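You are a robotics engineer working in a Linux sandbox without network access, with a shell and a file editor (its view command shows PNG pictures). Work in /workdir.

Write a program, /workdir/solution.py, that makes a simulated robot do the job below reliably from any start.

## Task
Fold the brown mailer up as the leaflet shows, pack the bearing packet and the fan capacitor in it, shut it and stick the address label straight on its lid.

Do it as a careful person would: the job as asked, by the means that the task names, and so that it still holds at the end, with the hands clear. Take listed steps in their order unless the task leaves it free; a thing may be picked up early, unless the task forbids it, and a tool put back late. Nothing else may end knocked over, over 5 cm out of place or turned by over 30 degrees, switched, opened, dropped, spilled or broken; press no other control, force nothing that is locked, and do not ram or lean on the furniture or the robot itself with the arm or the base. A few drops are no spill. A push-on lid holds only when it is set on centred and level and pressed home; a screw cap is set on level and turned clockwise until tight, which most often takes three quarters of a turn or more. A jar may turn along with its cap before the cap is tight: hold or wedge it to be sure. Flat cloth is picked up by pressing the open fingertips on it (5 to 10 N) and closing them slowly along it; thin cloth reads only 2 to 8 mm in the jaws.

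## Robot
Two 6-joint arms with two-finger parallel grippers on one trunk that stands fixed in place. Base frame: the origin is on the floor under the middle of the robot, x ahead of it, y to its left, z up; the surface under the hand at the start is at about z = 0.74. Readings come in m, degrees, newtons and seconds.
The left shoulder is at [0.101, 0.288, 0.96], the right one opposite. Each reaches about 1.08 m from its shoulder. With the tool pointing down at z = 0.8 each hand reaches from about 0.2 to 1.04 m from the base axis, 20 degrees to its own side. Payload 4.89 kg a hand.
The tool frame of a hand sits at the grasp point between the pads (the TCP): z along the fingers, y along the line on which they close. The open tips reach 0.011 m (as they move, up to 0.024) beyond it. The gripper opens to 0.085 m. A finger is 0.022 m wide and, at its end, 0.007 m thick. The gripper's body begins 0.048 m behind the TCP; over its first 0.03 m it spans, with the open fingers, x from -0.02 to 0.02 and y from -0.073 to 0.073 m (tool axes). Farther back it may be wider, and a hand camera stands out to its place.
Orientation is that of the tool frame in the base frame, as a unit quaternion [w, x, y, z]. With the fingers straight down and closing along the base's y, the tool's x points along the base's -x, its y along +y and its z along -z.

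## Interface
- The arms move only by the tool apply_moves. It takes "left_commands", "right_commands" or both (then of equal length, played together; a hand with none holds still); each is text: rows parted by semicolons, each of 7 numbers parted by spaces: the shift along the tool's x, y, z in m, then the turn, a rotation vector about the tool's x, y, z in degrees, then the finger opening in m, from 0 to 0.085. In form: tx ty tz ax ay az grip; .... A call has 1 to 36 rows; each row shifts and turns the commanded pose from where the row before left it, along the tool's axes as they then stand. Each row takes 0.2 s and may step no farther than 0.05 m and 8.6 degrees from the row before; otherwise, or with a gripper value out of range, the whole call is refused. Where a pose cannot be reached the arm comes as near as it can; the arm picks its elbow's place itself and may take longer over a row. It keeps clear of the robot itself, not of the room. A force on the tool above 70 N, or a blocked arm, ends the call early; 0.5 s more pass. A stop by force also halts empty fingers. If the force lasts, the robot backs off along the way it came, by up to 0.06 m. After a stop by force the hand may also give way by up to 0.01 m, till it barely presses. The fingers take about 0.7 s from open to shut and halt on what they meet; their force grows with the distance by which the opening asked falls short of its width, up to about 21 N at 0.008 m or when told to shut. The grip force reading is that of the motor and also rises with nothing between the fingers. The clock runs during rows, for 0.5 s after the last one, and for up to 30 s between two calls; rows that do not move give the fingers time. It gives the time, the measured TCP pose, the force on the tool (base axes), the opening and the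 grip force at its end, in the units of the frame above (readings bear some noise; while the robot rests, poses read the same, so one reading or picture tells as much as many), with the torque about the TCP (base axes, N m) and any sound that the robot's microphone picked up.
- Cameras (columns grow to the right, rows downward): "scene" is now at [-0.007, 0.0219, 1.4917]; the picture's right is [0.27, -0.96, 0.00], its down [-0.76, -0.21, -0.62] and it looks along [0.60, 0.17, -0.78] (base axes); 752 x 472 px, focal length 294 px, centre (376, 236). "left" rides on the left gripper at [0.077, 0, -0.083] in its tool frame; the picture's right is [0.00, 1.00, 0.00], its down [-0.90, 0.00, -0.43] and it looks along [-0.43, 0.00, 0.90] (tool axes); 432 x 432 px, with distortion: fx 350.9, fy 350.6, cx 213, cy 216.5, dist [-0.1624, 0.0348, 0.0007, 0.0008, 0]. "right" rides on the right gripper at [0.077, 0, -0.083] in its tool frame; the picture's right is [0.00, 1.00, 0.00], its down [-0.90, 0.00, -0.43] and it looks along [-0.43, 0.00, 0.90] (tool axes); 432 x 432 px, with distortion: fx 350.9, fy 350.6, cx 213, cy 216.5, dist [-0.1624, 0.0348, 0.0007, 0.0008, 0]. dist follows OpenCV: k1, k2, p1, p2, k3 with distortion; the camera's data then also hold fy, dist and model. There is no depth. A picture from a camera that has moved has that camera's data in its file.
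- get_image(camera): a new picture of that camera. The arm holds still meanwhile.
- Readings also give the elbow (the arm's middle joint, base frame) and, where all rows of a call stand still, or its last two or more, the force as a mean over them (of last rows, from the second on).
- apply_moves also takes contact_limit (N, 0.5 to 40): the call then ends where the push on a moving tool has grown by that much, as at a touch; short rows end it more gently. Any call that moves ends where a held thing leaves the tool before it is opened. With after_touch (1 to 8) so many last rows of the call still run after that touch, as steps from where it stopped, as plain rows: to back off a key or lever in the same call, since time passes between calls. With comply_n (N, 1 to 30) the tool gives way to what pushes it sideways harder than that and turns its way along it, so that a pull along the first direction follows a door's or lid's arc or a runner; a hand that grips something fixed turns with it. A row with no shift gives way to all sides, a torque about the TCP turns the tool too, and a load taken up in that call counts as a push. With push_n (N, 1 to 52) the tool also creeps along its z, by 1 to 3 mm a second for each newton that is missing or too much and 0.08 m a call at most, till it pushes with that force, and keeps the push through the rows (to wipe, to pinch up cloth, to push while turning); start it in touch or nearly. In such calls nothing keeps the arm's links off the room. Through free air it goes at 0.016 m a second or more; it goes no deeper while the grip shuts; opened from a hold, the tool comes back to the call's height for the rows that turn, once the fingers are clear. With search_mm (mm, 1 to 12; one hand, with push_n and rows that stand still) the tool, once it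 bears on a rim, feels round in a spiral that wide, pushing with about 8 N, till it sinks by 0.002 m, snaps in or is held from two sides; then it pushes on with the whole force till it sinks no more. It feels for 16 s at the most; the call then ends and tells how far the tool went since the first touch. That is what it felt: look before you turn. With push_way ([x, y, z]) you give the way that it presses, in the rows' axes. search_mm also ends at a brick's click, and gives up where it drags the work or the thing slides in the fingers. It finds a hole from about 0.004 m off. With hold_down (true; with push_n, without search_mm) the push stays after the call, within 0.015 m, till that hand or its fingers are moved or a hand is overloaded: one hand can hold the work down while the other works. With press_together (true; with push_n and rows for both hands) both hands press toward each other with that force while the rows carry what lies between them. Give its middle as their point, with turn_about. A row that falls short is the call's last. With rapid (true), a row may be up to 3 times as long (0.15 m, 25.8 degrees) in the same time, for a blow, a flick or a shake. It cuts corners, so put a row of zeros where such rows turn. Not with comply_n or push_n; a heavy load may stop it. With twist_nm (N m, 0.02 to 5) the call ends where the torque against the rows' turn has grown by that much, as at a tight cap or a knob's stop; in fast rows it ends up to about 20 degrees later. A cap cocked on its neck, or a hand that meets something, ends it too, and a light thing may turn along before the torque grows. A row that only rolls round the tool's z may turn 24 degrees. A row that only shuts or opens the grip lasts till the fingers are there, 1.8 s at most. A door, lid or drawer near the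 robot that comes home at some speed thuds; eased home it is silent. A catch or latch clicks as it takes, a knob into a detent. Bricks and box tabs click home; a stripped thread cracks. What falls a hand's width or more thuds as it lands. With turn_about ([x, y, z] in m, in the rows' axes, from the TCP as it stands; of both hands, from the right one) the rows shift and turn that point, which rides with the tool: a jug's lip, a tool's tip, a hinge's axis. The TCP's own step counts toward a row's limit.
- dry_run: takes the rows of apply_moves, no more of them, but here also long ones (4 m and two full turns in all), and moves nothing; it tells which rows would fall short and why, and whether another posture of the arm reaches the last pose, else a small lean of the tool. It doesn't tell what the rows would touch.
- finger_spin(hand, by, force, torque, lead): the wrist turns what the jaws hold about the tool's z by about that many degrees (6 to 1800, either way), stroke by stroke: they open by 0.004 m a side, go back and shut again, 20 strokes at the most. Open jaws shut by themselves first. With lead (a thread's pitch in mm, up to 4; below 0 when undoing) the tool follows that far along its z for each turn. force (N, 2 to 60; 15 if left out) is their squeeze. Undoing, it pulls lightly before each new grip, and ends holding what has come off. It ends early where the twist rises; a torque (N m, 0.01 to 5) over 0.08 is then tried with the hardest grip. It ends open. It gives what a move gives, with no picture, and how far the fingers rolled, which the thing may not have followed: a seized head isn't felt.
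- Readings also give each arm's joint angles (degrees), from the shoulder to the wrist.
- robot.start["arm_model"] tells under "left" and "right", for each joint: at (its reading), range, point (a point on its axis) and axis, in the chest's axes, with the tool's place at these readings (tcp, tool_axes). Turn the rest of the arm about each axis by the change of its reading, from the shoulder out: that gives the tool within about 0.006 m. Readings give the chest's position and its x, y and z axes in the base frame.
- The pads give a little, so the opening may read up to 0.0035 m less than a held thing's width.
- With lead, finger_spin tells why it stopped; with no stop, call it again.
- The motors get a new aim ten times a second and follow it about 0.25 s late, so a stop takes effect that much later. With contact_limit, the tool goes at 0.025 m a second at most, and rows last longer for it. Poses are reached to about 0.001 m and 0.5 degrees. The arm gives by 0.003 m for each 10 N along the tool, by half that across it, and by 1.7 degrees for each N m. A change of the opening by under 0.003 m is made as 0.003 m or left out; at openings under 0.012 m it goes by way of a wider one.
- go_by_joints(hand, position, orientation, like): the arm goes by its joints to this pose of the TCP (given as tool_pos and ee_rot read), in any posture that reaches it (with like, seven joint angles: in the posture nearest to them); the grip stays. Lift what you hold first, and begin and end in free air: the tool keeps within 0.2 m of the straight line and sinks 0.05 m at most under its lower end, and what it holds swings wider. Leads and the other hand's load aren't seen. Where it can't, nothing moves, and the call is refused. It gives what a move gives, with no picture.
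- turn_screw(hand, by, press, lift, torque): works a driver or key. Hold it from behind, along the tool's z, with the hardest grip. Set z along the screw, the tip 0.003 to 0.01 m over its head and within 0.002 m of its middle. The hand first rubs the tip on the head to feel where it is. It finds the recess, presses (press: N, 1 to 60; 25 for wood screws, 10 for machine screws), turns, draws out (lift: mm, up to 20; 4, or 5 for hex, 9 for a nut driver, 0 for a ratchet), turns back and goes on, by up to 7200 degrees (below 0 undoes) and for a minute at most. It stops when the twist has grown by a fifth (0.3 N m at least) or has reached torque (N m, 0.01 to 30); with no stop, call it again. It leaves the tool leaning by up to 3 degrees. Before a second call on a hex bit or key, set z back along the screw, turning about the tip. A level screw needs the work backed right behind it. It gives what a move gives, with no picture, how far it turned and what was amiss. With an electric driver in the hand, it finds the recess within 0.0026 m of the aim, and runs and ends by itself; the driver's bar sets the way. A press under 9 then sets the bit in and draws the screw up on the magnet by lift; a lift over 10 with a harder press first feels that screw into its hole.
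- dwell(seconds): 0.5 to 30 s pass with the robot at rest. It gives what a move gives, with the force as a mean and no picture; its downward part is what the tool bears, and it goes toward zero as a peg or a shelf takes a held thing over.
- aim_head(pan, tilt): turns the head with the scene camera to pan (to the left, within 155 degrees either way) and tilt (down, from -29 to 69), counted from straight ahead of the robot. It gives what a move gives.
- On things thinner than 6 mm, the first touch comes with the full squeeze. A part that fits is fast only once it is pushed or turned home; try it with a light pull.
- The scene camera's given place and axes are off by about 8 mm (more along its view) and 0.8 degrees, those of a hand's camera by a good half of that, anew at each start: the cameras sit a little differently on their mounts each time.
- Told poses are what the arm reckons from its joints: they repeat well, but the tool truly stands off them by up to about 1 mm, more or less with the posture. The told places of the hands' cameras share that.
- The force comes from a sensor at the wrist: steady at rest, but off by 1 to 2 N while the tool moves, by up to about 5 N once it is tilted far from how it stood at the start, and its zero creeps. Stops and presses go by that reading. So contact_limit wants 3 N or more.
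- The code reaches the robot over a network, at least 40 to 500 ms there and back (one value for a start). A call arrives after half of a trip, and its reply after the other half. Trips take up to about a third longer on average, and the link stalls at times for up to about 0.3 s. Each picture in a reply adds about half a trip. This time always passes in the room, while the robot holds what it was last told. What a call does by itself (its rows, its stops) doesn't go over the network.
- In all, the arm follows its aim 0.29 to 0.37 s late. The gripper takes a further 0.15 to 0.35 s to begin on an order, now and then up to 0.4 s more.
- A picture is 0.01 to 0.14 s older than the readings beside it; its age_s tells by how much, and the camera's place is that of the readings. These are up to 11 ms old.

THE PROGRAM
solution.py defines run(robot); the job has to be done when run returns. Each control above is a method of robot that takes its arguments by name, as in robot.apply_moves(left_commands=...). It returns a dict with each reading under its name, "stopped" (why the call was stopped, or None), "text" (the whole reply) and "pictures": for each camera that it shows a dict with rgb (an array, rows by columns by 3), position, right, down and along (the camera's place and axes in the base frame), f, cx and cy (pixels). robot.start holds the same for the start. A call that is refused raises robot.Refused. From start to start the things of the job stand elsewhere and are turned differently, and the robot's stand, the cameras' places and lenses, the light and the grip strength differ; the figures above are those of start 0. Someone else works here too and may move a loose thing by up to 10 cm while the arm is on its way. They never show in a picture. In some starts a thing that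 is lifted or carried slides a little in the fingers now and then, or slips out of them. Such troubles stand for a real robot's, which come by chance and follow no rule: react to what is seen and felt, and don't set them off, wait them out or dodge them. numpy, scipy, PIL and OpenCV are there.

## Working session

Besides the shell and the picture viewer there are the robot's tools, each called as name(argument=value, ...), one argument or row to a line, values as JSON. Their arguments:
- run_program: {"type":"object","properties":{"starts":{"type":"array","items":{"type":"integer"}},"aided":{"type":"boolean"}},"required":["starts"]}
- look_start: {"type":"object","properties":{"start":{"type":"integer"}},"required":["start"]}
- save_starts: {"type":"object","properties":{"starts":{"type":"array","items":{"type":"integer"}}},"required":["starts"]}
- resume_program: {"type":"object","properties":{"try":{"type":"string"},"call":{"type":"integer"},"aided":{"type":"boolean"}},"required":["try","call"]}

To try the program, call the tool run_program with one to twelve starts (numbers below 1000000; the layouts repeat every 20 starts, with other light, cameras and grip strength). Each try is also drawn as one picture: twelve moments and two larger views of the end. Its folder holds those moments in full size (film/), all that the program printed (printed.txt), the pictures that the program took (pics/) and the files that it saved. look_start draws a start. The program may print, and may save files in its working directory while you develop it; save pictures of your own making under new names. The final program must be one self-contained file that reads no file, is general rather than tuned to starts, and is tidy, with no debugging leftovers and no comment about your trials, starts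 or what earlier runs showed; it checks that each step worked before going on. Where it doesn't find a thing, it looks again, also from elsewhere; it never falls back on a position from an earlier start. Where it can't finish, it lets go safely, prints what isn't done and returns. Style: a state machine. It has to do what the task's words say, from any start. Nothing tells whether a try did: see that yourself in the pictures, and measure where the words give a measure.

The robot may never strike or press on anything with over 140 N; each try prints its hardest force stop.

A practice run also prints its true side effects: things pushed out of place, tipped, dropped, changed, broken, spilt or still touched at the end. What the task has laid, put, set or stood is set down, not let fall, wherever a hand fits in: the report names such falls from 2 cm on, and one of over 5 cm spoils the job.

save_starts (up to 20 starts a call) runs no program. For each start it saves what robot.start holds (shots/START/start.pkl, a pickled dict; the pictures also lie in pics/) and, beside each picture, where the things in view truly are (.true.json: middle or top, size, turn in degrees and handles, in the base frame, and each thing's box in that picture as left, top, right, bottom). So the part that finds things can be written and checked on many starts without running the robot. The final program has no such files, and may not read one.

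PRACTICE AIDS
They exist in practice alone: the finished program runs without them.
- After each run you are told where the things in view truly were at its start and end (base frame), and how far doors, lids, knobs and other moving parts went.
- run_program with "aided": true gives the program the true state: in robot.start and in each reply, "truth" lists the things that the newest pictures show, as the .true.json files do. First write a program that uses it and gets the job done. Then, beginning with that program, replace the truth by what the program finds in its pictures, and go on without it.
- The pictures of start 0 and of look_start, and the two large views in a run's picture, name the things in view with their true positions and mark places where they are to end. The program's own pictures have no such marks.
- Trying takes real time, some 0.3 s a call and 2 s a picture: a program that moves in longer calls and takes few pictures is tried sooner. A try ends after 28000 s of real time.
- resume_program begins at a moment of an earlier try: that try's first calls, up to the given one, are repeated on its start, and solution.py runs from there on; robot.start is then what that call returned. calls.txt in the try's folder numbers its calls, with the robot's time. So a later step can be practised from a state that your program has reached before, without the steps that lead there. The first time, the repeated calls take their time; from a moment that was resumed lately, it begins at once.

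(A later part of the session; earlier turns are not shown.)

```bash
cd /workdir; cat dev/src/a_geometry.py dev/src/c_arms.py
```

```text
"""Folds a flat mailer, packs two goods in it, shuts it and sticks a label on its lid.

Lengths are in mm, angles in degrees and forces in N. A thing's own axes are u, v and z,
with z counted up from the table. On the mailer u runs from the middle of the bottom
toward the lid and v to the left.
"""
import itertools
import re
from collections import Counter, namedtuple
from functools import cached_property

import cv2
import numpy as np
from scipy.sparse import coo_matrix
from scipy.sparse.csgraph import dijkstra
from scipy.spatial.transform import Rotation

LEFT, RIGHT = 1, -1
SIDES = (LEFT, RIGHT)
HAND = {LEFT: "left", RIGHT: "right"}
TABLE = 740.0
ALONG, ACROSS, UP = np.eye(3)


class Trouble(Exception):
    """A step did not go as it should."""


# ---------------------------------------------------------------- geometry

def vec(*values):
    return np.array(values, float)


def cos(angle):
    return np.cos(np.radians(angle))


def sin(angle):
    return np.sin(np.radians(angle))


def wrap(angle, period=360):
    return (angle + period / 2) % period - period / 2


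def rotation(vector):
    """The matrix of a rotation vector."""
    return cv2.Rodrigues(np.radians(np.asarray(vector, float)))[0]


def rotation_vector(matrix):
    return Rotation.from_matrix(matrix).as_rotvec(degrees=True)


class Frame:
    """Upright axes that stand on the table."""

    def __init__(self, x=0.0, y=0.0, yaw=0.0):
        self.origin = vec(x, y, TABLE)
        self.yaw = yaw
        self.axes = rotation(UP * yaw)

    @classmethod
    def of(cls, state):
        return cls(state["x"], state["y"], state["yaw"])

    def point(self, local):
        return self.origin + np.asarray(local, float) @ self.axes.T

    def local(self, point):
        return (point - self.origin) @ self.axes

    def state(self, u=0.0, v=0.0, yaw=0.0):
        """The place in the base frame of a thing that lies at u, v and is turned by yaw in this frame."""
        x, y, _ = self.point((u, v, 0))
        return {"x": x, "y": y, "yaw": wrap(self.yaw + yaw)}

    def place_of(self, state):
        """The inverse of `state`."""
        return vec(*self.local(Frame.of(state).origin)[:2], wrap(state["yaw"] - self.yaw))


# ---------------------------------------------------------------- the things

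Panel = namedtuple("Panel", "outline parent hinge axis", defaults=(None, None, None))


def symmetric(points):
    return points + [(u, -v) for u, v in reversed(points)]


def rectangle(length, width):
    return symmetric([(-length / 2, width / 2), (length / 2, width / 2)])


CARD = 3.0
HALF_DEPTH, HALF_WIDTH = 61.6, 98.2
WALL, LID, TUCK = 63.0, 119.7, 55.7
EAR_HINGE, EAR_END, WING_HINGE = 95.0, 151.0, 87.0
LID_HINGE = vec(63.0, 0, 64.6)
BOX_TOP = 66.0
LABEL_FREE, LABEL_DROOP = 71.0, 37.0


def mailer_panels():
    """The blank's panels as they lie flat; those that come in pairs are named with their side."""
    panels = {
        "bottom": Panel(rectangle(2 * HALF_DEPTH, 2 * HALF_WIDTH)),
        "front": Panel(symmetric([(-122, 96), (-HALF_DEPTH, 96)]), "bottom", -HALF_DEPTH * ALONG, ACROSS),
        "back": Panel(symmetric([(HALF_DEPTH, 96), (124.6, 96)]), "bottom", HALF_DEPTH * ALONG, -ACROSS),
        "lid": Panel(symmetric([(124.6, WING_HINGE), (244.3, WING_HINGE)]), "back", 124.6 * ALONG, -ACROSS),
        "tuck": Panel(symmetric([(244.3, 81), (282, 81), (295, 76), (300, 63)]), "lid", 244.3 * ALONG, -ACROSS),
    }
    ear = [(63, EAR_HINGE), (63, EAR_END), (105, EAR_END), (118, 127), (120.3, EAR_HINGE)]
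    wing = [(128, WING_HINGE), (130.5, 97), (139, 111), (157, 126.5), (179, 139.5), (218, 139.5), (237, WING_HINGE)]
    for side in SIDES:
        for name, parent, outline in (
            ("front ear", "front", [(-u, v) for u, v in ear]),
            ("back ear", "back", ear[:2] + [(u + 1.5, v) for u, v in ear[2:]]),
            ("wing", "lid", wing),
            ("outer", "bottom", [(-HALF_DEPTH, HALF_WIDTH), (-HALF_DEPTH, 161.3),
                                 (HALF_DEPTH, 161.3), (HALF_DEPTH, HALF_WIDTH)]),
            ("top", ("outer", side), [(-58, 161.3), (-58, 168), (58, 168), (58, 161.3)]),
            ("inner", ("top", side), [(-57.5, 168), (-54.4, 227.5), (54.4, 227.5), (57.5, 168)]),
        ):
            panels[name, side] = Panel([(u, side * v) for u, v in outline], parent,
                                       side * outline[0][1] * ACROSS, side * ALONG)
    return panels


class Shape:
    """Convex panels of one colour and thickness, joined by hinges.

    A state of it is a dict of x, y, yaw and, where they are not zero, its height z, its
    pitch and the angles of its hinges. Of each panel, the first `sides` edges are looked for.
    """

    def __init__(self, colour, thickness, spacing, panels, sides=None):
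        self.colour, self.thickness, self.panels = colour, thickness, panels
        self.corners = [np.array([(u, v, z * thickness / 2) for u, v in panel.outline for z in (-1, 1)])
                        for panel in panels.values()]
        owners, points, headings = [], [], []
        for index, panel in enumerate(panels.values()):
            corners = np.array([(u, v, 0.0) for u, v in panel.outline])
            for start, end in zip(corners[:sides], np.roll(corners, -1, axis=0)):
                length = np.linalg.norm(end - start)
                count = max(1, round(length / spacing))
                for share in (np.arange(count) + 0.5) / count:
                    owners.append(index)
                    points.append(start + share * (end - start))
                    headings.append((end - start) / length)
        self.owners, self.points, self.headings = np.array(owners), np.array(points), np.array(headings)

    def places(self, state):
        """The rotations and shifts of all panels."""
        places = {}
        for name, panel in self.panels.items():
            if panel.parent is None:
                axes = rotation(UP * state["yaw"]) @ rotation(ACROSS * state.get("pitch", 0))
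                places[name] = axes, vec(state["x"], state["y"], TABLE + state.get("z", 0) + self.thickness / 2)
            else:
                axes, shift = places[panel.parent]
                fold = rotation(panel.axis * state.get(name, 0))
                places[name] = axes @ fold, shift + axes @ (panel.hinge - fold @ panel.hinge)
        return tuple(np.array(part) for part in zip(*places.values()))

    def place(self, state, owners, points):
        axes, shifts = self.places(state)
        return np.einsum("nij,nj->ni", axes[owners], points) + shifts[owners]


MAILER = Shape("card", CARD, 7, mailer_panels())
LABEL = Shape("white", 0.2, 4, {"label": Panel(rectangle(90, 60))})
STUCK_LABEL = Shape("white on card", 0.2, 4, LABEL.panels)
HELD_LABEL = Shape("white on card", 0.2, 4, {
    "pinch": Panel(rectangle(1, 1)),
    "label": Panel(symmetric([(0, 30), (LABEL_FREE, 30)]), "pinch", np.zeros(3), UP)}, sides=3)
TABLE_EDGE = Shape("table", 0.0, 8, {"top": Panel([(0, -450), (0, 450), (200, 450), (200, -450)])}, sides=1)

# A good is gripped across its length, which lies along its u. Its footprint takes in the
# capacitor's terminals on either side. `berth` is its place in the box, and `lean` how far
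# the wrist tips toward the lid (or away from it) to reach that place.
Good = namedtuple("Good", "shape length footprint period berth lean")
GOODS = {
    "bearing packet": Good(Shape("red", 18, 4, {"body": Panel(rectangle(52, 52))}),
                           52, rectangle(52, 52), 90, (29, 22), -18),
    "fan capacitor": Good(Shape("black", 19, 4, {"body": Panel(rectangle(55, 32))}),
                          55, rectangle(55, 50), 180, (-26, -22), 0),
}


# ---------------------------------------------------------------- the arms

Pose = namedtuple("Pose", "point axes grip rows", defaults=(None, None, None, 1))
DOWN = np.diag([-1.0, 1.0, -1.0])
OPEN = 85.0
PAD_HALF_WIDTH, PAD = 11.0, 6.5
CAMERA, CAMERA_TILT = vec(77, 0, -83), 25.5
EASY_YAW = 35.0


def lean(along=0.0, across=0.0, yaw=0.0):
    """A hand that points down, turned by yaw, with its wrist tipped toward +u and +v."""
    return rotation((-across, along, 0)) @ rotation(UP * yaw) @ DOWN


def lean_out(side, along=0.0, outward=0.0, yaw=0.0):
    """The same for the left side, and its mirror image for the right."""
    return lean(along, side * outward, side * yaw)


def lean_of(side, axes):
    """The three angles of `lean`, with the yaw counted the way the wrist can turn."""
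    up = -axes[:, 2]
    tilt = up[:2] * np.degrees(np.arccos(np.clip(up[2], -1, 1))) / (np.linalg.norm(up[:2]) + 1e-12)
    twist = rotation((tilt[1], -tilt[0], 0)) @ axes @ DOWN
    yaw = np.degrees(np.arctan2(twist[1, 0], twist[0, 0]))
    return vec(*tilt, wrap(yaw + side * EASY_YAW) - side * EASY_YAW)


def finger_length(grip):
    """How far the fingertips stand beyond the tool's point."""
    return np.sqrt(57.5 ** 2 - (grip / 2 - 5.5) ** 2) - 33


def tip_radius(axes, normal):
    """How far the shut fingertips reach out along a normal."""
    return PAD_HALF_WIDTH * abs(normal @ axes[:, 0]) + PAD * abs(normal @ axes[:, 1])


def tip(frame, place, axes, grip=0.0, at=(0, 0, 0), rows=1):
    """The pose that brings the point between the fingertips, plus `at` in the tool's axes, to a place."""
    return Pose(frame.point(place - axes @ (UP * finger_length(grip) + at)), frame.axes @ axes, grip, rows)


def gaze(frame, target, distance, yaw, tilt, grip=OPEN):
    """The pose in which the hand's camera looks at a place, toward yaw and tilted off the vertical."""
    turn = rotation(UP * yaw)
    axes = turn @ lean(CAMERA_TILT - tilt)
    camera = target - distance * turn @ vec(sin(tilt), 0, -cos(tilt))
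    return Pose(frame.point(camera - axes @ CAMERA), frame.axes @ axes, grip)


class Arms:
    """Turns poses into rows, and keeps the newest readings and the commanded poses."""

    ROWS_A_CALL = 36

    def __init__(self, robot):
        self.robot = robot
        self.reading = robot.start
        self.aim = {side: self.pose(side) for side in SIDES}
        self.heard = ""
        self.kept_shut = set()

    def pose(self, side):
        w, x, y, z = self.reading[f"{HAND[side]}_ee_rot"]
        return Pose(self.point(side), Rotation.from_quat([x, y, z, w]).as_matrix(), min(self.width(side), OPEN))

    def point(self, side):
        return 1000 * np.array(self.reading[f"{HAND[side]}_tool_pos"])

    def force(self, side):
        return np.array(self.reading[f"{HAND[side]}_contact_force"])

    def width(self, side):
        return 1000 * self.reading[f"{HAND[side]}_grip_width"]

    def call(self, control, **arguments):
        try:
            reply = getattr(self.robot, control)(**arguments)
        except self.robot.Refused as refusal:
            raise Trouble(f"the robot refused a call: {refusal}") from refusal
        self.reading = {**self.reading, **reply}
        self.heard += reply.get("heard") or ""
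        return reply

    def wait(self, seconds):
        self.call("dwell", seconds=seconds)

    def resume_from_reading(self, side):
        self.aim[side] = self.pose(side)._replace(grip=self.aim[side].grip)

    def steps(self, side, way, step):
        """Cuts a way into poses that are one row apart. What a pose leaves out stays as it was."""
        poses, last = [], self.aim[side]
        for pose in way:
            pose = Pose(*(old if new is None else new for old, new in zip(last, pose)))
            if side in self.kept_shut:
                pose = pose._replace(grip=0.0)
            start, end = lean_of(side, last.axes), lean_of(side, pose.axes)
            turn = np.linalg.norm(end[:2] - start[:2]) + abs(end[2] - start[2])
            count = int(np.ceil(max(pose.rows, np.linalg.norm(pose.point - last.point) / step, turn / 8.4)))
            for share in np.arange(1, count + 1) / count:
                poses.append(Pose(last.point + share * (pose.point - last.point),
                                  lean(*(start + share * (end - start))), pose.grip))
            last = pose
        return poses

    def rows(self, side, poses):
        rows = []
        for last, pose in zip([self.aim[side]] + poses, poses):
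            values = (*(pose.point - last.point) @ last.axes / 1000,
                      *rotation_vector(last.axes.T @ pose.axes), pose.grip / 1000)
            rows.append(" ".join(f"{value:.5f}" for value in values))
        return ";".join(rows)

    def move(self, ways, step=45.0, **options):
        """Plays each hand's way, going on from its commanded pose: for moves under load.

        The robot halts when something slides out of the fingers. As card does that in
        the course of folding, the way is then taken up again.
        """
        plans = {side: self.steps(side, way, step) for side, way in ways.items()}
        while any(plans.values()):
            count = min(max(len(plan) for plan in plans.values()), self.ROWS_A_CALL)
            batch = {side: (plan + [(plan or [self.aim[side]])[-1]] * count)[:count] for side, plan in plans.items()}
            commands = {f"{HAND[side]}_commands": self.rows(side, poses) for side, poses in batch.items()}
            stopped = self.call("apply_moves", **commands, **options)["stopped"]
            if stopped:
                row = re.search(r"row (\d+)", stopped)
                count = int(np.clip(int(row.group(1)), 1, count)) if row else count
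            for side, poses in batch.items():
                self.aim[side] = poses[count - 1]
                plans[side] = plans[side][count:]
                if stopped:
                    self.resume_from_reading(side)
                    plans[side] = self.steps(side, [poses[count - 1]], step) + plans[side]
            if stopped and "left the tool" not in stopped:
                raise Trouble(stopped)

    def can_follow(self, side, way):
        """Tells whether a way is in the arm's reach, without moving."""
        self.resume_from_reading(side)
        return "would fall short" not in self.call("dry_run", **{f"{HAND[side]}_commands": self.rows(side, way)})["text"]

    def touch(self, side, pose, force=4.0):
        """Creeps toward a pose. Tells whether something stopped the hand on the way."""
        self.resume_from_reading(side)
        poses = self.steps(side, [pose], 1.0)[:self.ROWS_A_CALL]
        reply = self.call("apply_moves", **{f"{HAND[side]}_commands": self.rows(side, poses)}, contact_limit=force)
        self.aim[side] = poses[-1]
        self.resume_from_reading(side)
        return bool(reply["stopped"])

    def travel(self, ways, step=45.0, slack=6.0):
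        """Plays ways that begin and end free of load, and checks that the hands got there."""
        for side in ways:
            self.resume_from_reading(side)
        self.move(ways, step)
        for side in ways:
            if np.linalg.norm(self.point(side) - self.aim[side].point) > slack:
                raise Trouble(f"the {HAND[side]} hand did not reach its place")

    def rise(self, sides, height):
        """Lifts hands straight up out of a touch."""
        for side in sides:
            self.resume_from_reading(side)
        self.move({side: [Pose(self.point(side) + UP * min(20, height), rows=2), Pose(self.point(side) + UP * height)]
                   for side in sides})

    def bear_down(self, side, force):
        """Presses down from a touch, and keeps pressing while the other hand works."""
        way = [float(part) for part in -UP @ self.aim[side].axes]
        self.move({side: [Pose(rows=5)]}, push_n=force, push_way=way, hold_down=True)
```

```bash
cd /workdir; cat dev/src/b_vision.py dev/src/d_plan.py; tail -12 dev/src/e_job.py
```

```text
# ---------------------------------------------------------------- vision

Colour = namedtuple("Colour", "contrast inside outside")
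Outline = namedtuple("Outline", "owners points pixels normals")


class View:
    """One picture, freed of its distortion.

    `mount` holds the camera's shift and turn off its told place, and last the pixels by
    which its blur widens the card.
    """

    def __init__(self, picture, mount):
        self.mount = mount
        self.origin = 1000 * np.array(picture["position"], float)
        self.axes = np.array([picture["right"], picture["down"], picture["along"]], float)
        self.focal = vec(picture["f"], picture.get("fy", picture["f"]))
        self.centre = vec(picture["cx"], picture["cy"])
        self.rgb = np.asarray(picture["rgb"], np.float32)
        if "dist" in picture:
            self.undistort(np.array(picture["dist"], float))
        self.size = np.array(self.rgb.shape[1::-1])

    def undistort(self, coefficients, border=30):
        def matrix():
            return np.array([[self.focal[0], 0, self.centre[0]], [0, self.focal[1], self.centre[1]], [0, 0, 1]])

        before = matrix()
        self.centre = self.centre + border
        size = tuple(length + 2 * border for length in self.rgb.shape[1::-1])
        maps = cv2.initUndistortRectifyMap(before, coefficients, None, matrix(), size, cv2.CV_32FC1)
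        self.rgb = cv2.remap(self.rgb, *maps, cv2.INTER_LINEAR)

    def project(self, points):
        seen = ((points - self.origin) @ self.axes.T - self.mount[:3]) @ rotation(self.mount[3:6])
        return self.centre + self.focal * seen[..., :2] / np.maximum(seen[..., 2:], 1)

    @staticmethod
    def sample(image, pixels):
        pixels = np.clip(pixels, -1e4, 1e4).astype(np.float32)
        return cv2.remap(image.astype(np.float32, copy=False), pixels[..., 0], pixels[..., 1], cv2.INTER_LINEAR)

    @cached_property
    def colours(self):
        """For each colour: a picture that steps down at a thing's edge, and what counts as in and out."""
        smooth = cv2.GaussianBlur(self.rgb, (0, 0), 0.8)
        red, green, blue = np.moveaxis(smooth + 8, -1, 0)
        warmth, blueness, redness = np.log(red / blue), np.log(blue / green), np.log(red / green)
        bluish = (warmth < -0.25) & (blueness > 0.07)
        if bluish.sum() < 500:
            bluish = warmth <= np.percentile(warmth, 2)
        table_warmth, table_blueness, level = (np.median(part[bluish]) for part in (warmth, blueness, blue))
        warmth = warmth - (table_warmth + 0.6) / 2
        brightness = np.maximum(red, blue) / level
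        whiteness = np.minimum(red, blue) / level
        cool = (warmth < -0.12) & (brightness > 0.2)
        table = (warmth < -0.25) & (blueness > table_blueness - 0.14) & (brightness > 0.25)
        card = (warmth > 0.17) & (redness < 0.45) & (brightness > 0.25)
        shaded_card = (warmth > 0.4) & (redness < 0.45)
        white = (whiteness > 0.75) & (np.abs(warmth) < 0.3)
        warm = (red - np.exp(table_warmth) * blue) / level
        tint = (blue - green) / (level * (1 - np.exp(-table_blueness)))
        return {
            "table": Colour(tint / 2, table & (tint > 0.55), ~card & (tint < 0.55)),
            "ground": Colour(tint / 2, table & (np.log(red / blue) < table_warmth + 0.25), ~table),
            "card": Colour(warm, card, cool),
            "red": Colour(warm, (redness > 0.6) & (warmth > 0.5), table | card | shaded_card),
            "black": Colour(-brightness - 2 * np.maximum(red - blue, 0) / level,
                            (brightness < 0.55) & (np.abs(warmth + 0.1) < 0.3), table | card | shaded_card),
            "white": Colour(whiteness, white, ~white & (cool | (brightness < 0.5)) & ~card),
            "white on card": Colour(whiteness, white & ~card, card | table),
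        }

    def silhouette(self, shape, state):
        mask = np.zeros(self.rgb.shape[:2], np.uint8)
        for corners, axes, shift in zip(shape.corners, *shape.places(state)):
            pixels = np.clip(self.project(corners @ axes.T + shift), -1e4, 1e4)
            cv2.fillConvexPoly(mask, cv2.convexHull(np.round(16 * pixels).astype(np.int32)), 1, shift=4)
        return mask

    def outline(self, shape, state, margin=2.5):
        """The points of the shape that lie on its outline in this picture, with their outward normals."""
        mask = self.silhouette(shape, state)

        def pixels_of(points):
            return self.project(shape.place(state, shape.owners, points))

        middle = pixels_of(shape.points)
        heading = pixels_of(shape.points + shape.headings) - middle
        normals = heading[:, ::-1] * (1, -1) / (np.linalg.norm(heading, axis=1, keepdims=True) + 1e-9)
        half = UP * shape.thickness / 2
        upward = np.where(np.sum((pixels_of(shape.points + half) - middle) * normals, axis=1) > 0, 1, -1)
        parts = []
        for sign in (1, -1):
            points = shape.points + sign * upward[:, None] * half
            pixels = pixels_of(points)
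            across = pixels[:, None] + vec(-1, margin, 2 * margin)[:, None] * sign * normals[:, None]
            covered = self.sample(mask, across)
            keep = (covered[:, 0] > 0.5) & (covered[:, 1:].max(axis=1) < 0.5)
            keep &= np.all((pixels > 6) & (pixels < self.size - 6), axis=1)
            keep &= self.sample(self.rgb[..., 2], across).min(axis=1) > 0
            parts.append((shape.owners[keep], points[keep], pixels[keep], sign * normals[keep]))
        return Outline(*(np.concatenate(column) for column in zip(*parts)))

    def edges(self, colour, pixels, normals, reach):
        """How far out along each normal the colour ends; nan where it does not."""
        if not len(pixels):
            return np.zeros(0)
        offsets = np.arange(-reach - 2.5, reach + 2.6, 0.5)
        across = pixels[:, None] + offsets[:, None] * normals[:, None]
        contrast, inside, outside = (self.sample(image, across) for image in self.colours[colour])
        step = contrast[:, 3:-7] - contrast[:, 7:-3]
        offsets = offsets[5:-5]
        before, peak, after = step[:, :-2], step[:, 1:-1], step[:, 2:]
        valid = (inside[:, 1:-11] > 0.4) & (outside[:, 11:-1] > 0.4)
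        valid &= (peak >= before) & (peak > after) & (peak > 0.05)
        score = valid * peak / (1 + (2 * offsets[1:-1] / reach) ** 2)
        best = np.arange(len(score)), score.argmax(axis=1)
        bend = np.minimum(before[best] - 2 * peak[best] + after[best], -1e-6)
        found = offsets[1:-1][best[1]] + 0.25 * (before[best] - after[best]) / bend
        return np.where(valid[best], found, np.nan)


def search(shape, views, state, shifts, turns, blur):
    """The best match of the shape's outline among the given shifts and turns of a state."""
    frame = Frame.of(state)
    scores = np.zeros((len(turns), len(shifts)))
    moves = np.column_stack([shifts, np.zeros(len(shifts))])[:, None]
    for view in views:
        outline = view.outline(shape, state)
        if not len(outline.pixels):
            continue
        pick = slice(None, None, len(outline.pixels) // 100 + 1)
        points = shape.place(state, outline.owners[pick], outline.points[pick])
        outward = outline.normals[pick] @ view.axes[:2]
        rays = points - view.origin
        if shape.thickness < blur and np.ptp(points[:, 2]) < blur:
            outward = outward - rays * outward[:, 2:] / rays[:, 2:]
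        outward *= blur / np.linalg.norm(outward, axis=1, keepdims=True)
        _, inside, outside = view.colours[shape.colour]
        for index, turn in enumerate(turns):
            inner, outer = (
                view.project((points + sign * outward - frame.origin) @ rotation(UP * turn).T + frame.origin + moves)
                for sign in (-1, 1))
            scores[index] += np.mean(view.sample(inside, inner) * view.sample(outside, outer), axis=1)
    turn, shift = np.unravel_index(scores.argmax(), scores.shape)
    return {**state, "x": state["x"] + shifts[shift][0], "y": state["y"] + shifts[shift][1],
            "yaw": wrap(state["yaw"] + turns[turn])}


def spot(shape, views, table):
    """The state of the patch on the table that is most like a small shape, or None if there is none."""
    cell = 4.0
    u, v = np.meshgrid(np.arange(-40, 620, cell), np.arange(-800, 800, cell), indexing="ij")
    points = table.point(np.stack([u, v, np.full_like(u, shape.thickness / 2)], axis=-1))
    corner = np.abs(shape.corners[0][0, :2])
    radii = cell * np.hypot(*np.mgrid[-25:26, -25:26])
    core = radii <= corner.min()
    ring = np.abs(radii - np.linalg.norm(corner) - 16) < 7
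    scores = []
    for view in views:
        inside, outside = (cv2.filter2D(view.sample(image, view.project(points)), -1, kernel / kernel.sum())
                           for image, kernel in zip(view.colours[shape.colour][1:], (core, ring)))
        scores.append(inside * outside ** 4 * (u > 0))
    scores = np.array(scores)
    if scores.max() < 0.12:
        return None
    best = np.unravel_index(scores.argmax(), scores.shape)
    state = table.state(u[best[1:]], v[best[1:]])
    return search(shape, [views[best[0]]], state, grid(12, 12, 3), np.arange(0, 180, 10), 5)


def grid(half_x, half_y, step):
    return np.array(list(itertools.product(np.arange(-half_x, half_x + 1, step),
                                           np.arange(-half_y, half_y + 1, step))), float)


def fit(shape, views, state, spreads, reaches=(10, 6, 4, 3, 3), mounts=()):
    """Lays the shape's outline on the edges in the views, and returns the state that does so.

    `spreads` tells which values of the state are free and how far they may be off.
    `mounts` lists cameras' mounts, each with such spreads; they are corrected in place.
    """
    state = dict(state)
    slots = [(state, name, spread) for name, spread in spreads.items()]
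    slots += [(mount, index, spread) for mount, errors in mounts for index, spread in enumerate(errors)]
    for name in spreads:
        state.setdefault(name, 0.0)
    prior = np.array([holder[key] for holder, key, _ in slots], float)
    scale = np.array([spread for _, _, spread in slots], float)
    for reach in reaches:
        matches = []
        for view in views:
            outline = view.outline(shape, state)
            found = view.edges(shape.colour, outline.pixels, outline.normals, reach)
            keep = ~np.isnan(found)
            matches.append((view, Outline(*(column[keep] for column in outline)), found[keep]))

        def misses():
            return np.concatenate([
                np.sum((view.project(shape.place(state, outline.owners, outline.points)) - outline.pixels)
                       * outline.normals, axis=1) + view.mount[6] * (shape is MAILER) - found
                for view, outline, found in matches])

        miss = misses()
        slopes = np.zeros((len(miss), len(slots)))
        for column, (holder, key, _) in enumerate(slots):
            holder[key] += 0.01
            slopes[:, column] = (misses() - miss) / 0.01
            holder[key] -= 0.01
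        strayed = np.array([holder[key] for holder, key, _ in slots]) - prior
        change = np.zeros(len(slots))
        for width in (reach / 2, reach / 3, reach / 4, reach / 4):
            weighted = slopes.T / (1 + ((miss + slopes @ change) / width) ** 2) ** 2 / 4
            change = -np.linalg.solve(weighted @ slopes + np.diag(scale ** -2), weighted @ miss + strayed / scale ** 2)
        for (holder, key, _), amount in zip(slots, change):
            holder[key] += amount
    return state


def agreement(shape, views, state, tolerance=1.5):
    """The share of the shape's outline that lies on edges in the views."""
    hits = []
    for view in views:
        outline = view.outline(shape, state)
        hits.extend(np.abs(view.edges(shape.colour, outline.pixels, outline.normals, 3)) < tolerance)
    return sum(hits) / max(len(hits), 20)


# ---------------------------------------------------------------- planning on the table

OVERHANG_DEPTH, BOX_DEPTH = 25.0, 85.0
BALANCE = 55.0
PLAY = 1.5
CORNER = vec(HALF_DEPTH + PAD_HALF_WIDTH + PLAY, EAR_END + PAD + PLAY, 0)

# Two fingertips in opposite inner corners of the blank cage it. `corners` holds the left
# and the right hand's corner, `easy` the blank's yaw at which the hands stand side by side.
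Cage = namedtuple("Cage", "corners easy")
CAGES = [Cage({side: CORNER * (side * along, side * across, 0) for side in SIDES}, easy)
         for along, across, easy in ((-1, 1, -25), (1, 1, 25), (1, -1, 155), (-1, -1, 205))]
PUSH = Cage({side: CORNER * (1, side, 0) for side in SIDES}, 0)


class Site:
    """The table from above, in axes that lie on its front edge, with what stands on it."""

    CELL = 4.0
    LOW, HIGH = vec(-300, -900), vec(800, 900)

    def __init__(self, frame, views, mailer, goods):
        self.frame, self.goods = frame, goods
        u, v = np.meshgrid(*(np.arange(low, high, self.CELL) for low, high in zip(self.LOW, self.HIGH)), indexing="ij")
        points = frame.point(np.stack([u, v, 0 * u], axis=-1))
        free = u < 20
        for view in views:
            covered = view.silhouette(MAILER, mailer)
            near = cv2.dilate(covered, np.ones((5, 5), np.uint8)) > 0
            table = view.colours["ground"].inside | (covered > 0) | near & view.colours["card"].inside
            free |= view.sample(table, view.project(points)) > 0.5
        for state in goods.values():
            free |= np.linalg.norm(points - Frame.of(state).origin, axis=-1) < 60
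        self.standing = cv2.morphologyEx((~free).astype(np.uint8), cv2.MORPH_OPEN, np.ones((5, 5), np.uint8))

    def islands(self):
        """The front ends of the small things that stand by themselves."""
        count, numbers = cv2.connectedComponents(self.standing)
        islands = [self.LOW + self.CELL * np.argwhere(numbers == number) for number in range(1, count)]
        return [self.frame.state(*island[island[:, 0] < island[:, 0].min() + 60].mean(axis=0))
                for island in islands if 50 ** 2 < len(island) * self.CELL ** 2 < 260 ** 2]

    def cells(self, places):
        return ((places[..., :2] - self.LOW) / self.CELL)[..., ::-1]

    def room(self, standing=True, goods=()):
        """A function that tells how far places are from the standing things and the named goods."""
        taken = self.standing * np.uint8(standing)
        for name in goods:
            corners = Frame.of(self.goods[name]).point([(u, v, 0) for u, v in GOODS[name].footprint])
            cv2.fillConvexPoly(taken, np.round(16 * self.cells(self.frame.local(corners))).astype(np.int32), 1, shift=4)
        distance = self.CELL * np.minimum(cv2.distanceTransform(1 - taken, cv2.DIST_L2, 5), 100)
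        return lambda places: View.sample(distance, self.cells(places))


def folding_room(site, goods, across):
    """How much room is to spare for the hands if the blank is folded at these places along the edge."""
    def least(room, *zones):
        zone = np.vstack([grid(length / 2, width, 10) + (length / 2, 0) for length, width in zones])
        return room(zone + np.column_stack([0 * across, across])[:, None]).min(axis=1)

    return np.minimum(least(site.room(), (220, 340), (340, 150)),
                      least(site.room(False, goods), (300, 240), (340, 150)))


def plan_slide(site, mailer, goods, shoulders):
    """The strokes that bring the blank before the edge, lid away from it, past the named goods.

    Each stroke is a cage and a list of the blank's states. None if there is no way.
    """
    step, turn, regrip = 12.0, 6.0, 400.0
    start = site.frame.place_of(Frame.of(mailer).state(BALANCE))
    u = start[0] + step * np.arange(min(0, np.ceil((45 - start[0]) / step)), max(1, (330 - start[0]) / step))
    v = start[1] + step * np.arange(-35, 36)
    yaws = start[2] + np.arange(0, 360, turn)
    middles = np.stack(np.meshgrid(u, v, indexing="ij"), axis=-1).reshape(-1, 1, 2)
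    first = np.linalg.norm(middles[:, 0] - start[:2], axis=1).argmin()

    def placed(points, yaw):
        return middles + ((points - BALANCE * ALONG) @ rotation(UP * yaw).T)[:, :2]

    anything, standing = site.room(True, goods), site.room()
    gaps = np.array([anything(placed(MAILER.points[::3], yaw)).min(axis=1) for yaw in yaws])
    blank_cost = np.where(gaps >= min(10, gaps[0, first] - 1), 1 + (np.maximum(35 - gaps, 0) / 10) ** 2, np.inf)
    costs = np.full((len(CAGES), *gaps.shape), np.inf)
    for (index, cage), (layer, yaw) in itertools.product(enumerate(CAGES), enumerate(yaws)):
        if abs(wrap(yaw - cage.easy)) <= 74:
            fingers = placed(np.array([cage.corners[side] for side in SIDES]), yaw)
            stretch = np.linalg.norm(fingers - [site.frame.local(shoulders[side])[:2] for side in SIDES], axis=-1)
            fits = (anything(fingers) > 20) & (standing(fingers) > 65) & (stretch < 880)
            crowding = (np.maximum(110 - standing(fingers).min(axis=1), 0) / 20) ** 2
            overhang = 20 * np.maximum(6 - fingers[..., 0].min(axis=1), 0)
            costs[index, layer] = np.where(fits.all(axis=1), blank_cost[layer] + crowding + overhang, np.inf)
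    costs = costs.reshape(len(CAGES), len(yaws), len(u), len(v))
    costs[:, :, [0, -1]] = np.where(np.isclose(u[[0, -1], None], start[0]), costs[:, :, [0, -1]], np.inf)

    nodes = np.arange(costs.size).reshape(costs.shape)
    usable = np.flatnonzero(np.isfinite(costs))
    where = np.array(np.unravel_index(usable, costs.shape))
    moves = [((0, *move), np.linalg.norm(move * vec(20, step, step)), 0)
             for move in itertools.product((-1, 0, 1), repeat=3) if any(move)]
    moves += [((change, 0, 0, 0), 0, regrip) for change in range(1, len(CAGES))]
    links = []
    for move, length, extra in moves:
        targets = np.ravel_multi_index(where + np.array(move)[:, None], costs.shape, ("wrap", "wrap", "clip", "clip"))
        keep = np.isfinite(costs.flat[targets])
        links.append((usable[keep], targets[keep], length * costs.flat[targets[keep]] + extra))
    sources, targets, weights = (np.concatenate(column) for column in zip(*links))
    graph = coo_matrix((weights, (sources, targets)), shape=(costs.size, costs.size)).tocsr()
    totals, before, _ = dijkstra(graph, indices=nodes.reshape(len(CAGES), len(yaws), -1)[:, 0, first],
                                 return_predecessors=True, min_only=True)

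    base_y = site.frame.point(np.column_stack([0 * v, v, 0 * v]))[:, 1]
    spare = folding_room(site, goods, v)
    place_cost = np.where((spare > 8) & (np.abs(base_y - 40) < 160),
                          ((base_y - 20) / 4) ** 2 + 20 * np.maximum(30 - spare, 0), np.inf)
    staged = (np.abs(wrap(yaws)) <= turn / 2)[:, None, None] & (np.abs(u - 160) <= 20)[:, None]
    totals = np.where(staged, totals.reshape(costs.shape) + place_cost, np.inf)
    if not np.isfinite(totals.min()):
        return None
    path = [totals.argmin()]
    while before[path[-1]] >= 0:
        path.append(before[path[-1]])
    strokes = []
    for index, group in itertools.groupby(zip(*np.unravel_index(path[::-1], costs.shape)), key=lambda node: node[0]):
        states = [Frame.of(site.frame.state(u[row], v[column], yaws[layer])).state(-BALANCE)
                  for _, layer, row, column in group]
        strokes.append((CAGES[index], states))
    return strokes


def plan_parking(site, name, strokes, shoulder):
    """The nearest place for a good that is clear of the blank's way and of the folding."""
    places = grid(180, 800, 15) + (240, 0)
    way = np.vstack([MAILER.place(state, MAILER.owners, MAILER.points)[::6] for _, states in strokes for state in states])
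    last = site.frame.place_of(strokes[-1][1][-1])
    way = np.vstack([site.frame.local(way)[:, :2], grid(160, 250, 20) + (160, last[1])])
    from_way = np.linalg.norm(places[:, None] - way, axis=-1).min(axis=1)
    from_others = site.room(True, [other for other in site.goods if other != name])(places[None])[0]
    stretch = np.linalg.norm(places - site.frame.local(shoulder)[:2], axis=1)
    cost = np.linalg.norm(places - site.frame.place_of(site.goods[name])[:2], axis=1)
    cost += 10 * np.maximum(95 - from_others, 0) + 10 * np.maximum(90 - from_way, 0)
    cost[(from_way < 55) | (from_others < 55) | (stretch > 850) | (stretch < 400)] = np.inf
    if not np.isfinite(cost.min()):
        raise Trouble(f"there is no free place for the {name}")
    return places[cost.argmin()]


def plan_station(site, label, side):
    """The place for the packed box: in easy reach, and clear of the hand that fetches the label."""
    places = grid(90, 300, 10) + (BOX_DEPTH + 90, 0)
    zone = grid(115, 150, 10) + (45, 0)
    spare = site.room()(zone + places[:, None]).min(axis=1)
    approach = site.frame.local(Frame.of(label).point(np.linspace(-200 * ALONG, 0 * ALONG, 20)))[:, :2]
    outside = np.maximum(np.abs(approach - places[:, None]) - (HALF_DEPTH, HALF_WIDTH), 0)
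    from_approach = np.linalg.norm(outside, axis=-1).min(axis=1)
    x, y, _ = site.frame.point(np.column_stack([places, np.zeros(len(places))])).T
    cost = np.hypot(2 * (x - 550), y + side * 90) + 10 * np.maximum(20 - spare, 0) + 10 * np.maximum(70 - from_approach, 0)
    return site.frame.state(*places[cost.argmin()])
        for grip, u in itertools.product((10, 42), (36, 18, 0, -18, -36)):
            arms.travel({LEFT: [over(u, 6, grip, 4)]})
            arms.touch(LEFT, over(u, -9, grip))
            arms.rise([LEFT], 10)
        skew = self.frame.place_of(self.find_stuck_label())[2]
        if abs(skew) > 5:
            print(f"The label is stuck on, but {abs(skew):.0f} degrees off straight.")
        return "done" if self.check_fold({"lid": 90}) == "press_label" else "inspect"


def run(robot):
    Job(robot).run()
```

```bash
cd /workdir; cat dev/hook.py; cat dev/r; cat dev/l; dev/r 054
```

```text
# ================================================================ DEV HOOK
import pickle, sys, os, traceback
_SH={'front wall':'F','back wall':'B','lid':'lid','tuck flap':'tuck','left outer wall':'Lo','left wall top':'Lt','left inner wall':'Li','right outer wall':'Ro','right wall top':'Rt','right inner wall':'Ri','left front ear':'eLF','right front ear':'eRF','left back ear':'eLB','right back ear':'eRB','left lid wing':'wL','right lid wing':'wR'}
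_KEY={'F':'front','B':'back','lid':'lid','tuck':'tuck'}
for _s,_n in((1,'L'),(-1,'R')): _KEY.update({_n+'o':('outer',_s),_n+'t':('top',_s),_n+'i':('inner',_s),'e'+_n+'F':('front ear',_s),'e'+_n+'B':('back ear',_s),'w'+_n:('wing',_s)})
class _D: n=0;job=None;T={};last={};pics=0
def _log(*a):
    with open('log.txt','a') as f: print(*a,file=f)
def _f(v,n=0): return ','.join(f'{x:.{n}f}' for x in v)
def _truth(name):
    t=_D.T.get(name)
    return None if t is None else dict(x=1000*t['centre'][0],y=1000*t['centre'][1],z=1000*t['centre'][2]-740,yaw=t['yaw'],tilt=t.get('tilt',0))
def _tang(): return {_SH[k[13:]]:t['now'] for k,t in _D.T.items() if k[13:] in _SH and 'now' in t}
_call0=Arms.call
def _call(self,control,**a):
    r=_call0(self,control,**a);_D.n+=1
    for t in r.get('truth') or []: _D.T[t['name']]=t
    st=[f for f in traceback.extract_stack()[:-1] if f.name not in('call','move','travel','wait','look','rise','bear_down','go_over','touch','descend','carry','confirm_mailer','<listcomp>','_call')]
    o=f"#{_D.n} [{self.reading['clock']:.0f}] {st[-1].name}:{st[-1].lineno}"
    if control=='dry_run': _log(o,'dry',r['text'][:80]);return r
    if control=='get_image':
        c=a['camera'];p=r['pictures'][c];_D.pics+=1
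        pickle.dump((c,p,dict(_D.T),_D.job.mounts[c].copy(),st[-1].name),open(f'p{_D.n:04d}.pkl','wb'));cv2.imwrite(f'p{_D.n:04d}.png',p['rgb'][:,:,::-1])
        _log(o,'pic',c);return r
    fr=Frame.of(_D.job.mailer) if _D.job.mailer else BASE
    for s in SIDES:
        F=self.force(s)@fr.axes
        if HAND[s]+'_commands' in a or np.linalg.norm(F)>5:
            P=self.pose(s);o+=f" {HAND[s][0]}:{_f(fr.local(P.point+P.axes[:,2]*finger_length(max(P.grip,0))),1)} F={_f(F)}"+(f" w={P.grip:.1f}" if P.grip>0.3 else '')
    if r['stopped']: o+=' STOP '+r['stopped'][:70]
    if r.get('heard'): o+=' HEARD '+r['heard']
    if 'out of reach' in r['text'] or 'short' in r['text']: o+=' SHORT '+' '.join(l for l in r['text'].split('\n') if 'out of reach' in l or 'short' in l)[:160]
    ch=[]
    for k,v in _tang().items():
        if abs(v-_D.last.get(k,0))>1.5: ch.append(f'{k}={v:.0f}');_D.last[k]=v
    for n in('brown mailer','bearing packet','fan capacitor','label feeder','address label'):
        t=_truth(n)
        if t:
            v=vec(t['x'],t['y'],t['z'],t['yaw'],t['tilt'])
            if n not in _D.last or np.abs(v-_D.last[n]).max()>1.5: ch.append(f"{n.split()[-1]}@{_f(v)}");_D.last[n]=v
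    _log(o+(' | '+' '.join(ch) if ch else ''))
    with open('texts.txt','a') as f: print(o,'\n',r['text'],file=f)
    return r
Arms.call=_call
_init0=Job.__init__
def _init(self,robot):
    _init0(self,robot);_D.job=self
    for t in robot.start.get('truth') or []: _D.T[t['name']]=t
Job.__init__=_init

def _err(st):
    t=_truth('brown mailer');A=_tang()
    if t is None or not st: return ''
    return 'err '+_f((st['x']-t['x'],st['y']-t['y'],wrap(st['yaw']-t['yaw']-90)),1)+' '+' '.join(f"{k}={st.get(_KEY[k],0):.0f}/{A[k]:.0f}" for k in _KEY if k in A and abs(st.get(_KEY[k],0)-A[k])>2.5)
_fm0=Job.find_mailer
def _fm(self,views):
    try: _fm0(self,views)
    finally: _log(f'   SEEN agree={agreement(MAILER,views,self.mailer):.2f} depth={self.depth:.1f} y={self.mailer["y"]:.0f} yaw={self.mailer["yaw"]:.1f}',_err(self.mailer) or ' '.join(f"{k}={self.mailer[v]:.0f}" for k,v in _KEY.items() if v in self.mailer))
Job.find_mailer=_fm
def _seen(fn,get):
    f0=getattr(Job,fn)
    def f(self,*a):
        try: return f0(self,*a)
        finally:
            n,st,off=get(self,*a);t=_truth(n)
            if st: _log(f'   SEEN {fn} {n}',_f((st['x'],st['y'],st['yaw']),1),'err '+_f((st['x']-t['x'],st['y']-t['y'],wrap(st['yaw']-t['yaw']-off,90)),1) if t and fn!='pick' else '')
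    setattr(Job,fn,f)
_seen('find_label',lambda j:('address label',j.label,90))
_seen('look_closely',lambda j,s,n:(n,j.goods.get(n),0))
_seen('pick',lambda j,s,n:(n,j.goods.get(n),0))
_h0=Job.look_at_held_label
def _h(self,s,t):
    r=_h0(self,s,t);_log('   SEEN held label',r);return r
Job.look_at_held_label=_h
_k0=Job.find_stuck_label
def _k(self):
    r=_k0(self);t=_truth('address label');m=_truth('brown mailer')
    _log('   SEEN stuck label',_f(self.frame.place_of(r),1),'true '+_f(Frame(m['x'],m['y'],m['yaw']+90).place_of({**t,'yaw':t['yaw']+90}),1) if t else '');return r
Job.find_stuck_label=_k
_RESUME=None
def _wrapstate(name):
    f0=getattr(Job,name)
    def f(self):
        self.visits[name]-=1
        pickle.dump(({k:(v and v.state() if k=='table' else v and v.standing if k=='site' else v) for k,v in vars(self).items() if k!='arms'},{s:tuple(p) for s,p in self.arms.aim.items()},self.arms.reading,_D.n,_D.T),open(f'state_{_D.n:04d}_{name}.pk','wb'))
        self.visits[name]+=1
        _log(f'STATE {name} call {_D.n}')
        try: return f0(self)
        except Trouble as t: _log('TROUBLE',name,t);raise
    setattr(Job,name,f)
for _n in('survey','inspect','bring_to_edge','fold_back_wall','fold_front_wall','fold_ears','fold_side_wall','move_box','pack','fold_wings','shut_lid','peel_label','lay_label','press_label'):
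    if hasattr(Job,_n): _wrapstate(_n)
def _site(j,standing):
    if standing is None: return None
    s=Site.__new__(Site);s.frame,s.goods,s.standing=j.table,{},standing;return s
def run(robot):
    if _RESUME:
        d,aim,rd,_D.n,T=pickle.load(open(_RESUME,'rb'))
        robot.start={**rd,**robot.start}
        j=Job(robot);vars(j).update(d);j.table=d['table'] and Frame.of(d['table']);j.site=_site(j,d.get('site'));j.arms.aim={s:Pose(*p) for s,p in aim.items()};_D.T={**T,**_D.T}
    else: j=Job(robot)
    if 'experiment' in globals():
        for s in SIDES: j.arms.aim[s]=j.arms.pose(s)
        _D.n=globals().get('CALL',_D.n)
        return experiment(j)
    j.run();_log('END',j.state,dict(j.visits),'troubles',dict(j.troubles),'calls',_D.n,'pics',_D.pics)
#!/bin/bash
# r [run]: one-screen verdict of each start
R=${1:-$(ls /workdir/runs | tail -1 | cut -d_ -f1)}
for d in $(ls -d /workdir/runs/${R}*); do echo "== $(basename $d)"; grep -E 'TROUBLE|SEEN stuck|SHORT' $d/log.txt | cut -c1-170 | sed 's/ [lr]:.*SHORT/ SHORT/' | uniq | head -${N:-7}; grep STOP $d/log.txt | grep -v -E 'left the to|changed by as' | cut -c1-200|head -3; grep STATE $d/log.txt | awk '{print $2}' | grep -v inspect | uniq -c | awk '$1>1{printf "%s x%s, ",$2,$1}'; grep END $d/log.txt | sed 's/{.*} troubles//' ; done
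#!/bin/bash
# l [grep] [run-glob]: logs of the last run (all its starts)
R=${2:-$(ls /workdir/runs | tail -1 | cut -d_ -f1)}
for d in $(ls -d /workdir/runs/${R}*); do echo "== $(basename $d)"; grep -E "${1:-.}" $d/log.txt | grep -v " pic "; done
== 054_start0
TROUBLE pack the bearing packet is not in the fingers
   SEEN stuck label -1.0,-21.9,2.3 true -2.7,-20.0,1.0
   SEEN stuck label -0.9,-22.0,2.5 true -1.7,-20.0,1.0
fold_front_wall x2, fold_ears x2, fold_side_wall x2, pack x4, END done  {'pack': 1} calls 388 pics 95
== 054_start2
TROUBLE pack the fan capacitor is not where it was
   SEEN stuck label 1.3,-23.0,0.5 true -2.0,-23.0,-1.0
   SEEN stuck label 1.4,-23.4,0.6 true -1.0,-24.0,-1.0
bring_to_edge x4, fold_ears x2, fold_side_wall x2, pack x4, END done  {'pack': 1} calls 413 pics 108
== 054_start6
TROUBLE bring_to_edge stopped in row 12 (left hand): the force on the tool passed its limit at 70 N (the readings are from after the stop); the commanded pose is now the 
TROUBLE bring_to_edge stopped in row 11 (left hand): the force on the tool passed its limit at 70 N (the readings are from after the stop); the commanded pose is now the 
TROUBLE bring_to_edge stopped in row 4 (left hand): the force on the tool passed its limit at 70 N (the readings are from after the stop); the commanded pose is now the m
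TROUBLE bring_to_edge stopped in row 6 (left hand): the force on the tool passed its limit at 70 N (the readings are from after the stop); the commanded pose is now the m
#50 [80] slide:1072 l:119.4,167.5,-0.6 F=0,0,-0 r:-144.8,-63.3,-0.2 F=0,0,1 STOP stopped in row 12 (left hand): the force on the tool passed its limit  | mailer@511,99,2,-53,0
#72 [116] slide:1072 l:117.4,151.4,-1.0 F=1,2,0 r:-130.1,-100.5,0.6 F=-0,-0,1 STOP stopped in row 11 (left hand): the force on the tool passed its limit  | mailer@489,119,2,-74,0
#94 [150] slide:1072 l:-70.9,160.6,1.8 F=0,3,8 r:71.0,-160.2,-0.0 F=1,1,1 STOP stopped in row 4 (left hand): the force on the tool passed its limit a | mailer@488,119,2,-76,0
bring_to_edge x6, END bring_to_edge  {'bring_to_edge': 5} calls 147 pics 61
== 054_start7
#210 [496] look_closely:1331 SHORT left hand out of reach, approached as far as the arm can: row 10 (row 10: joint 3 at its end (1 i
#236 [546] look_closely:1331 SHORT left hand out of reach, approached as far as the arm can: row 10 (row 10: joint 3 at its end (1 i
   SEEN stuck label 0.2,-20.8,0.6 true -2.0,-23.0,1.0
   SEEN stuck label 0.3,-21.2,0.7 true -1.0,-23.0,1.0
bring_to_edge x2, fold_front_wall x2, fold_ears x2, fold_side_wall x2, pack x3, END done  {} calls 376 pics 94
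```

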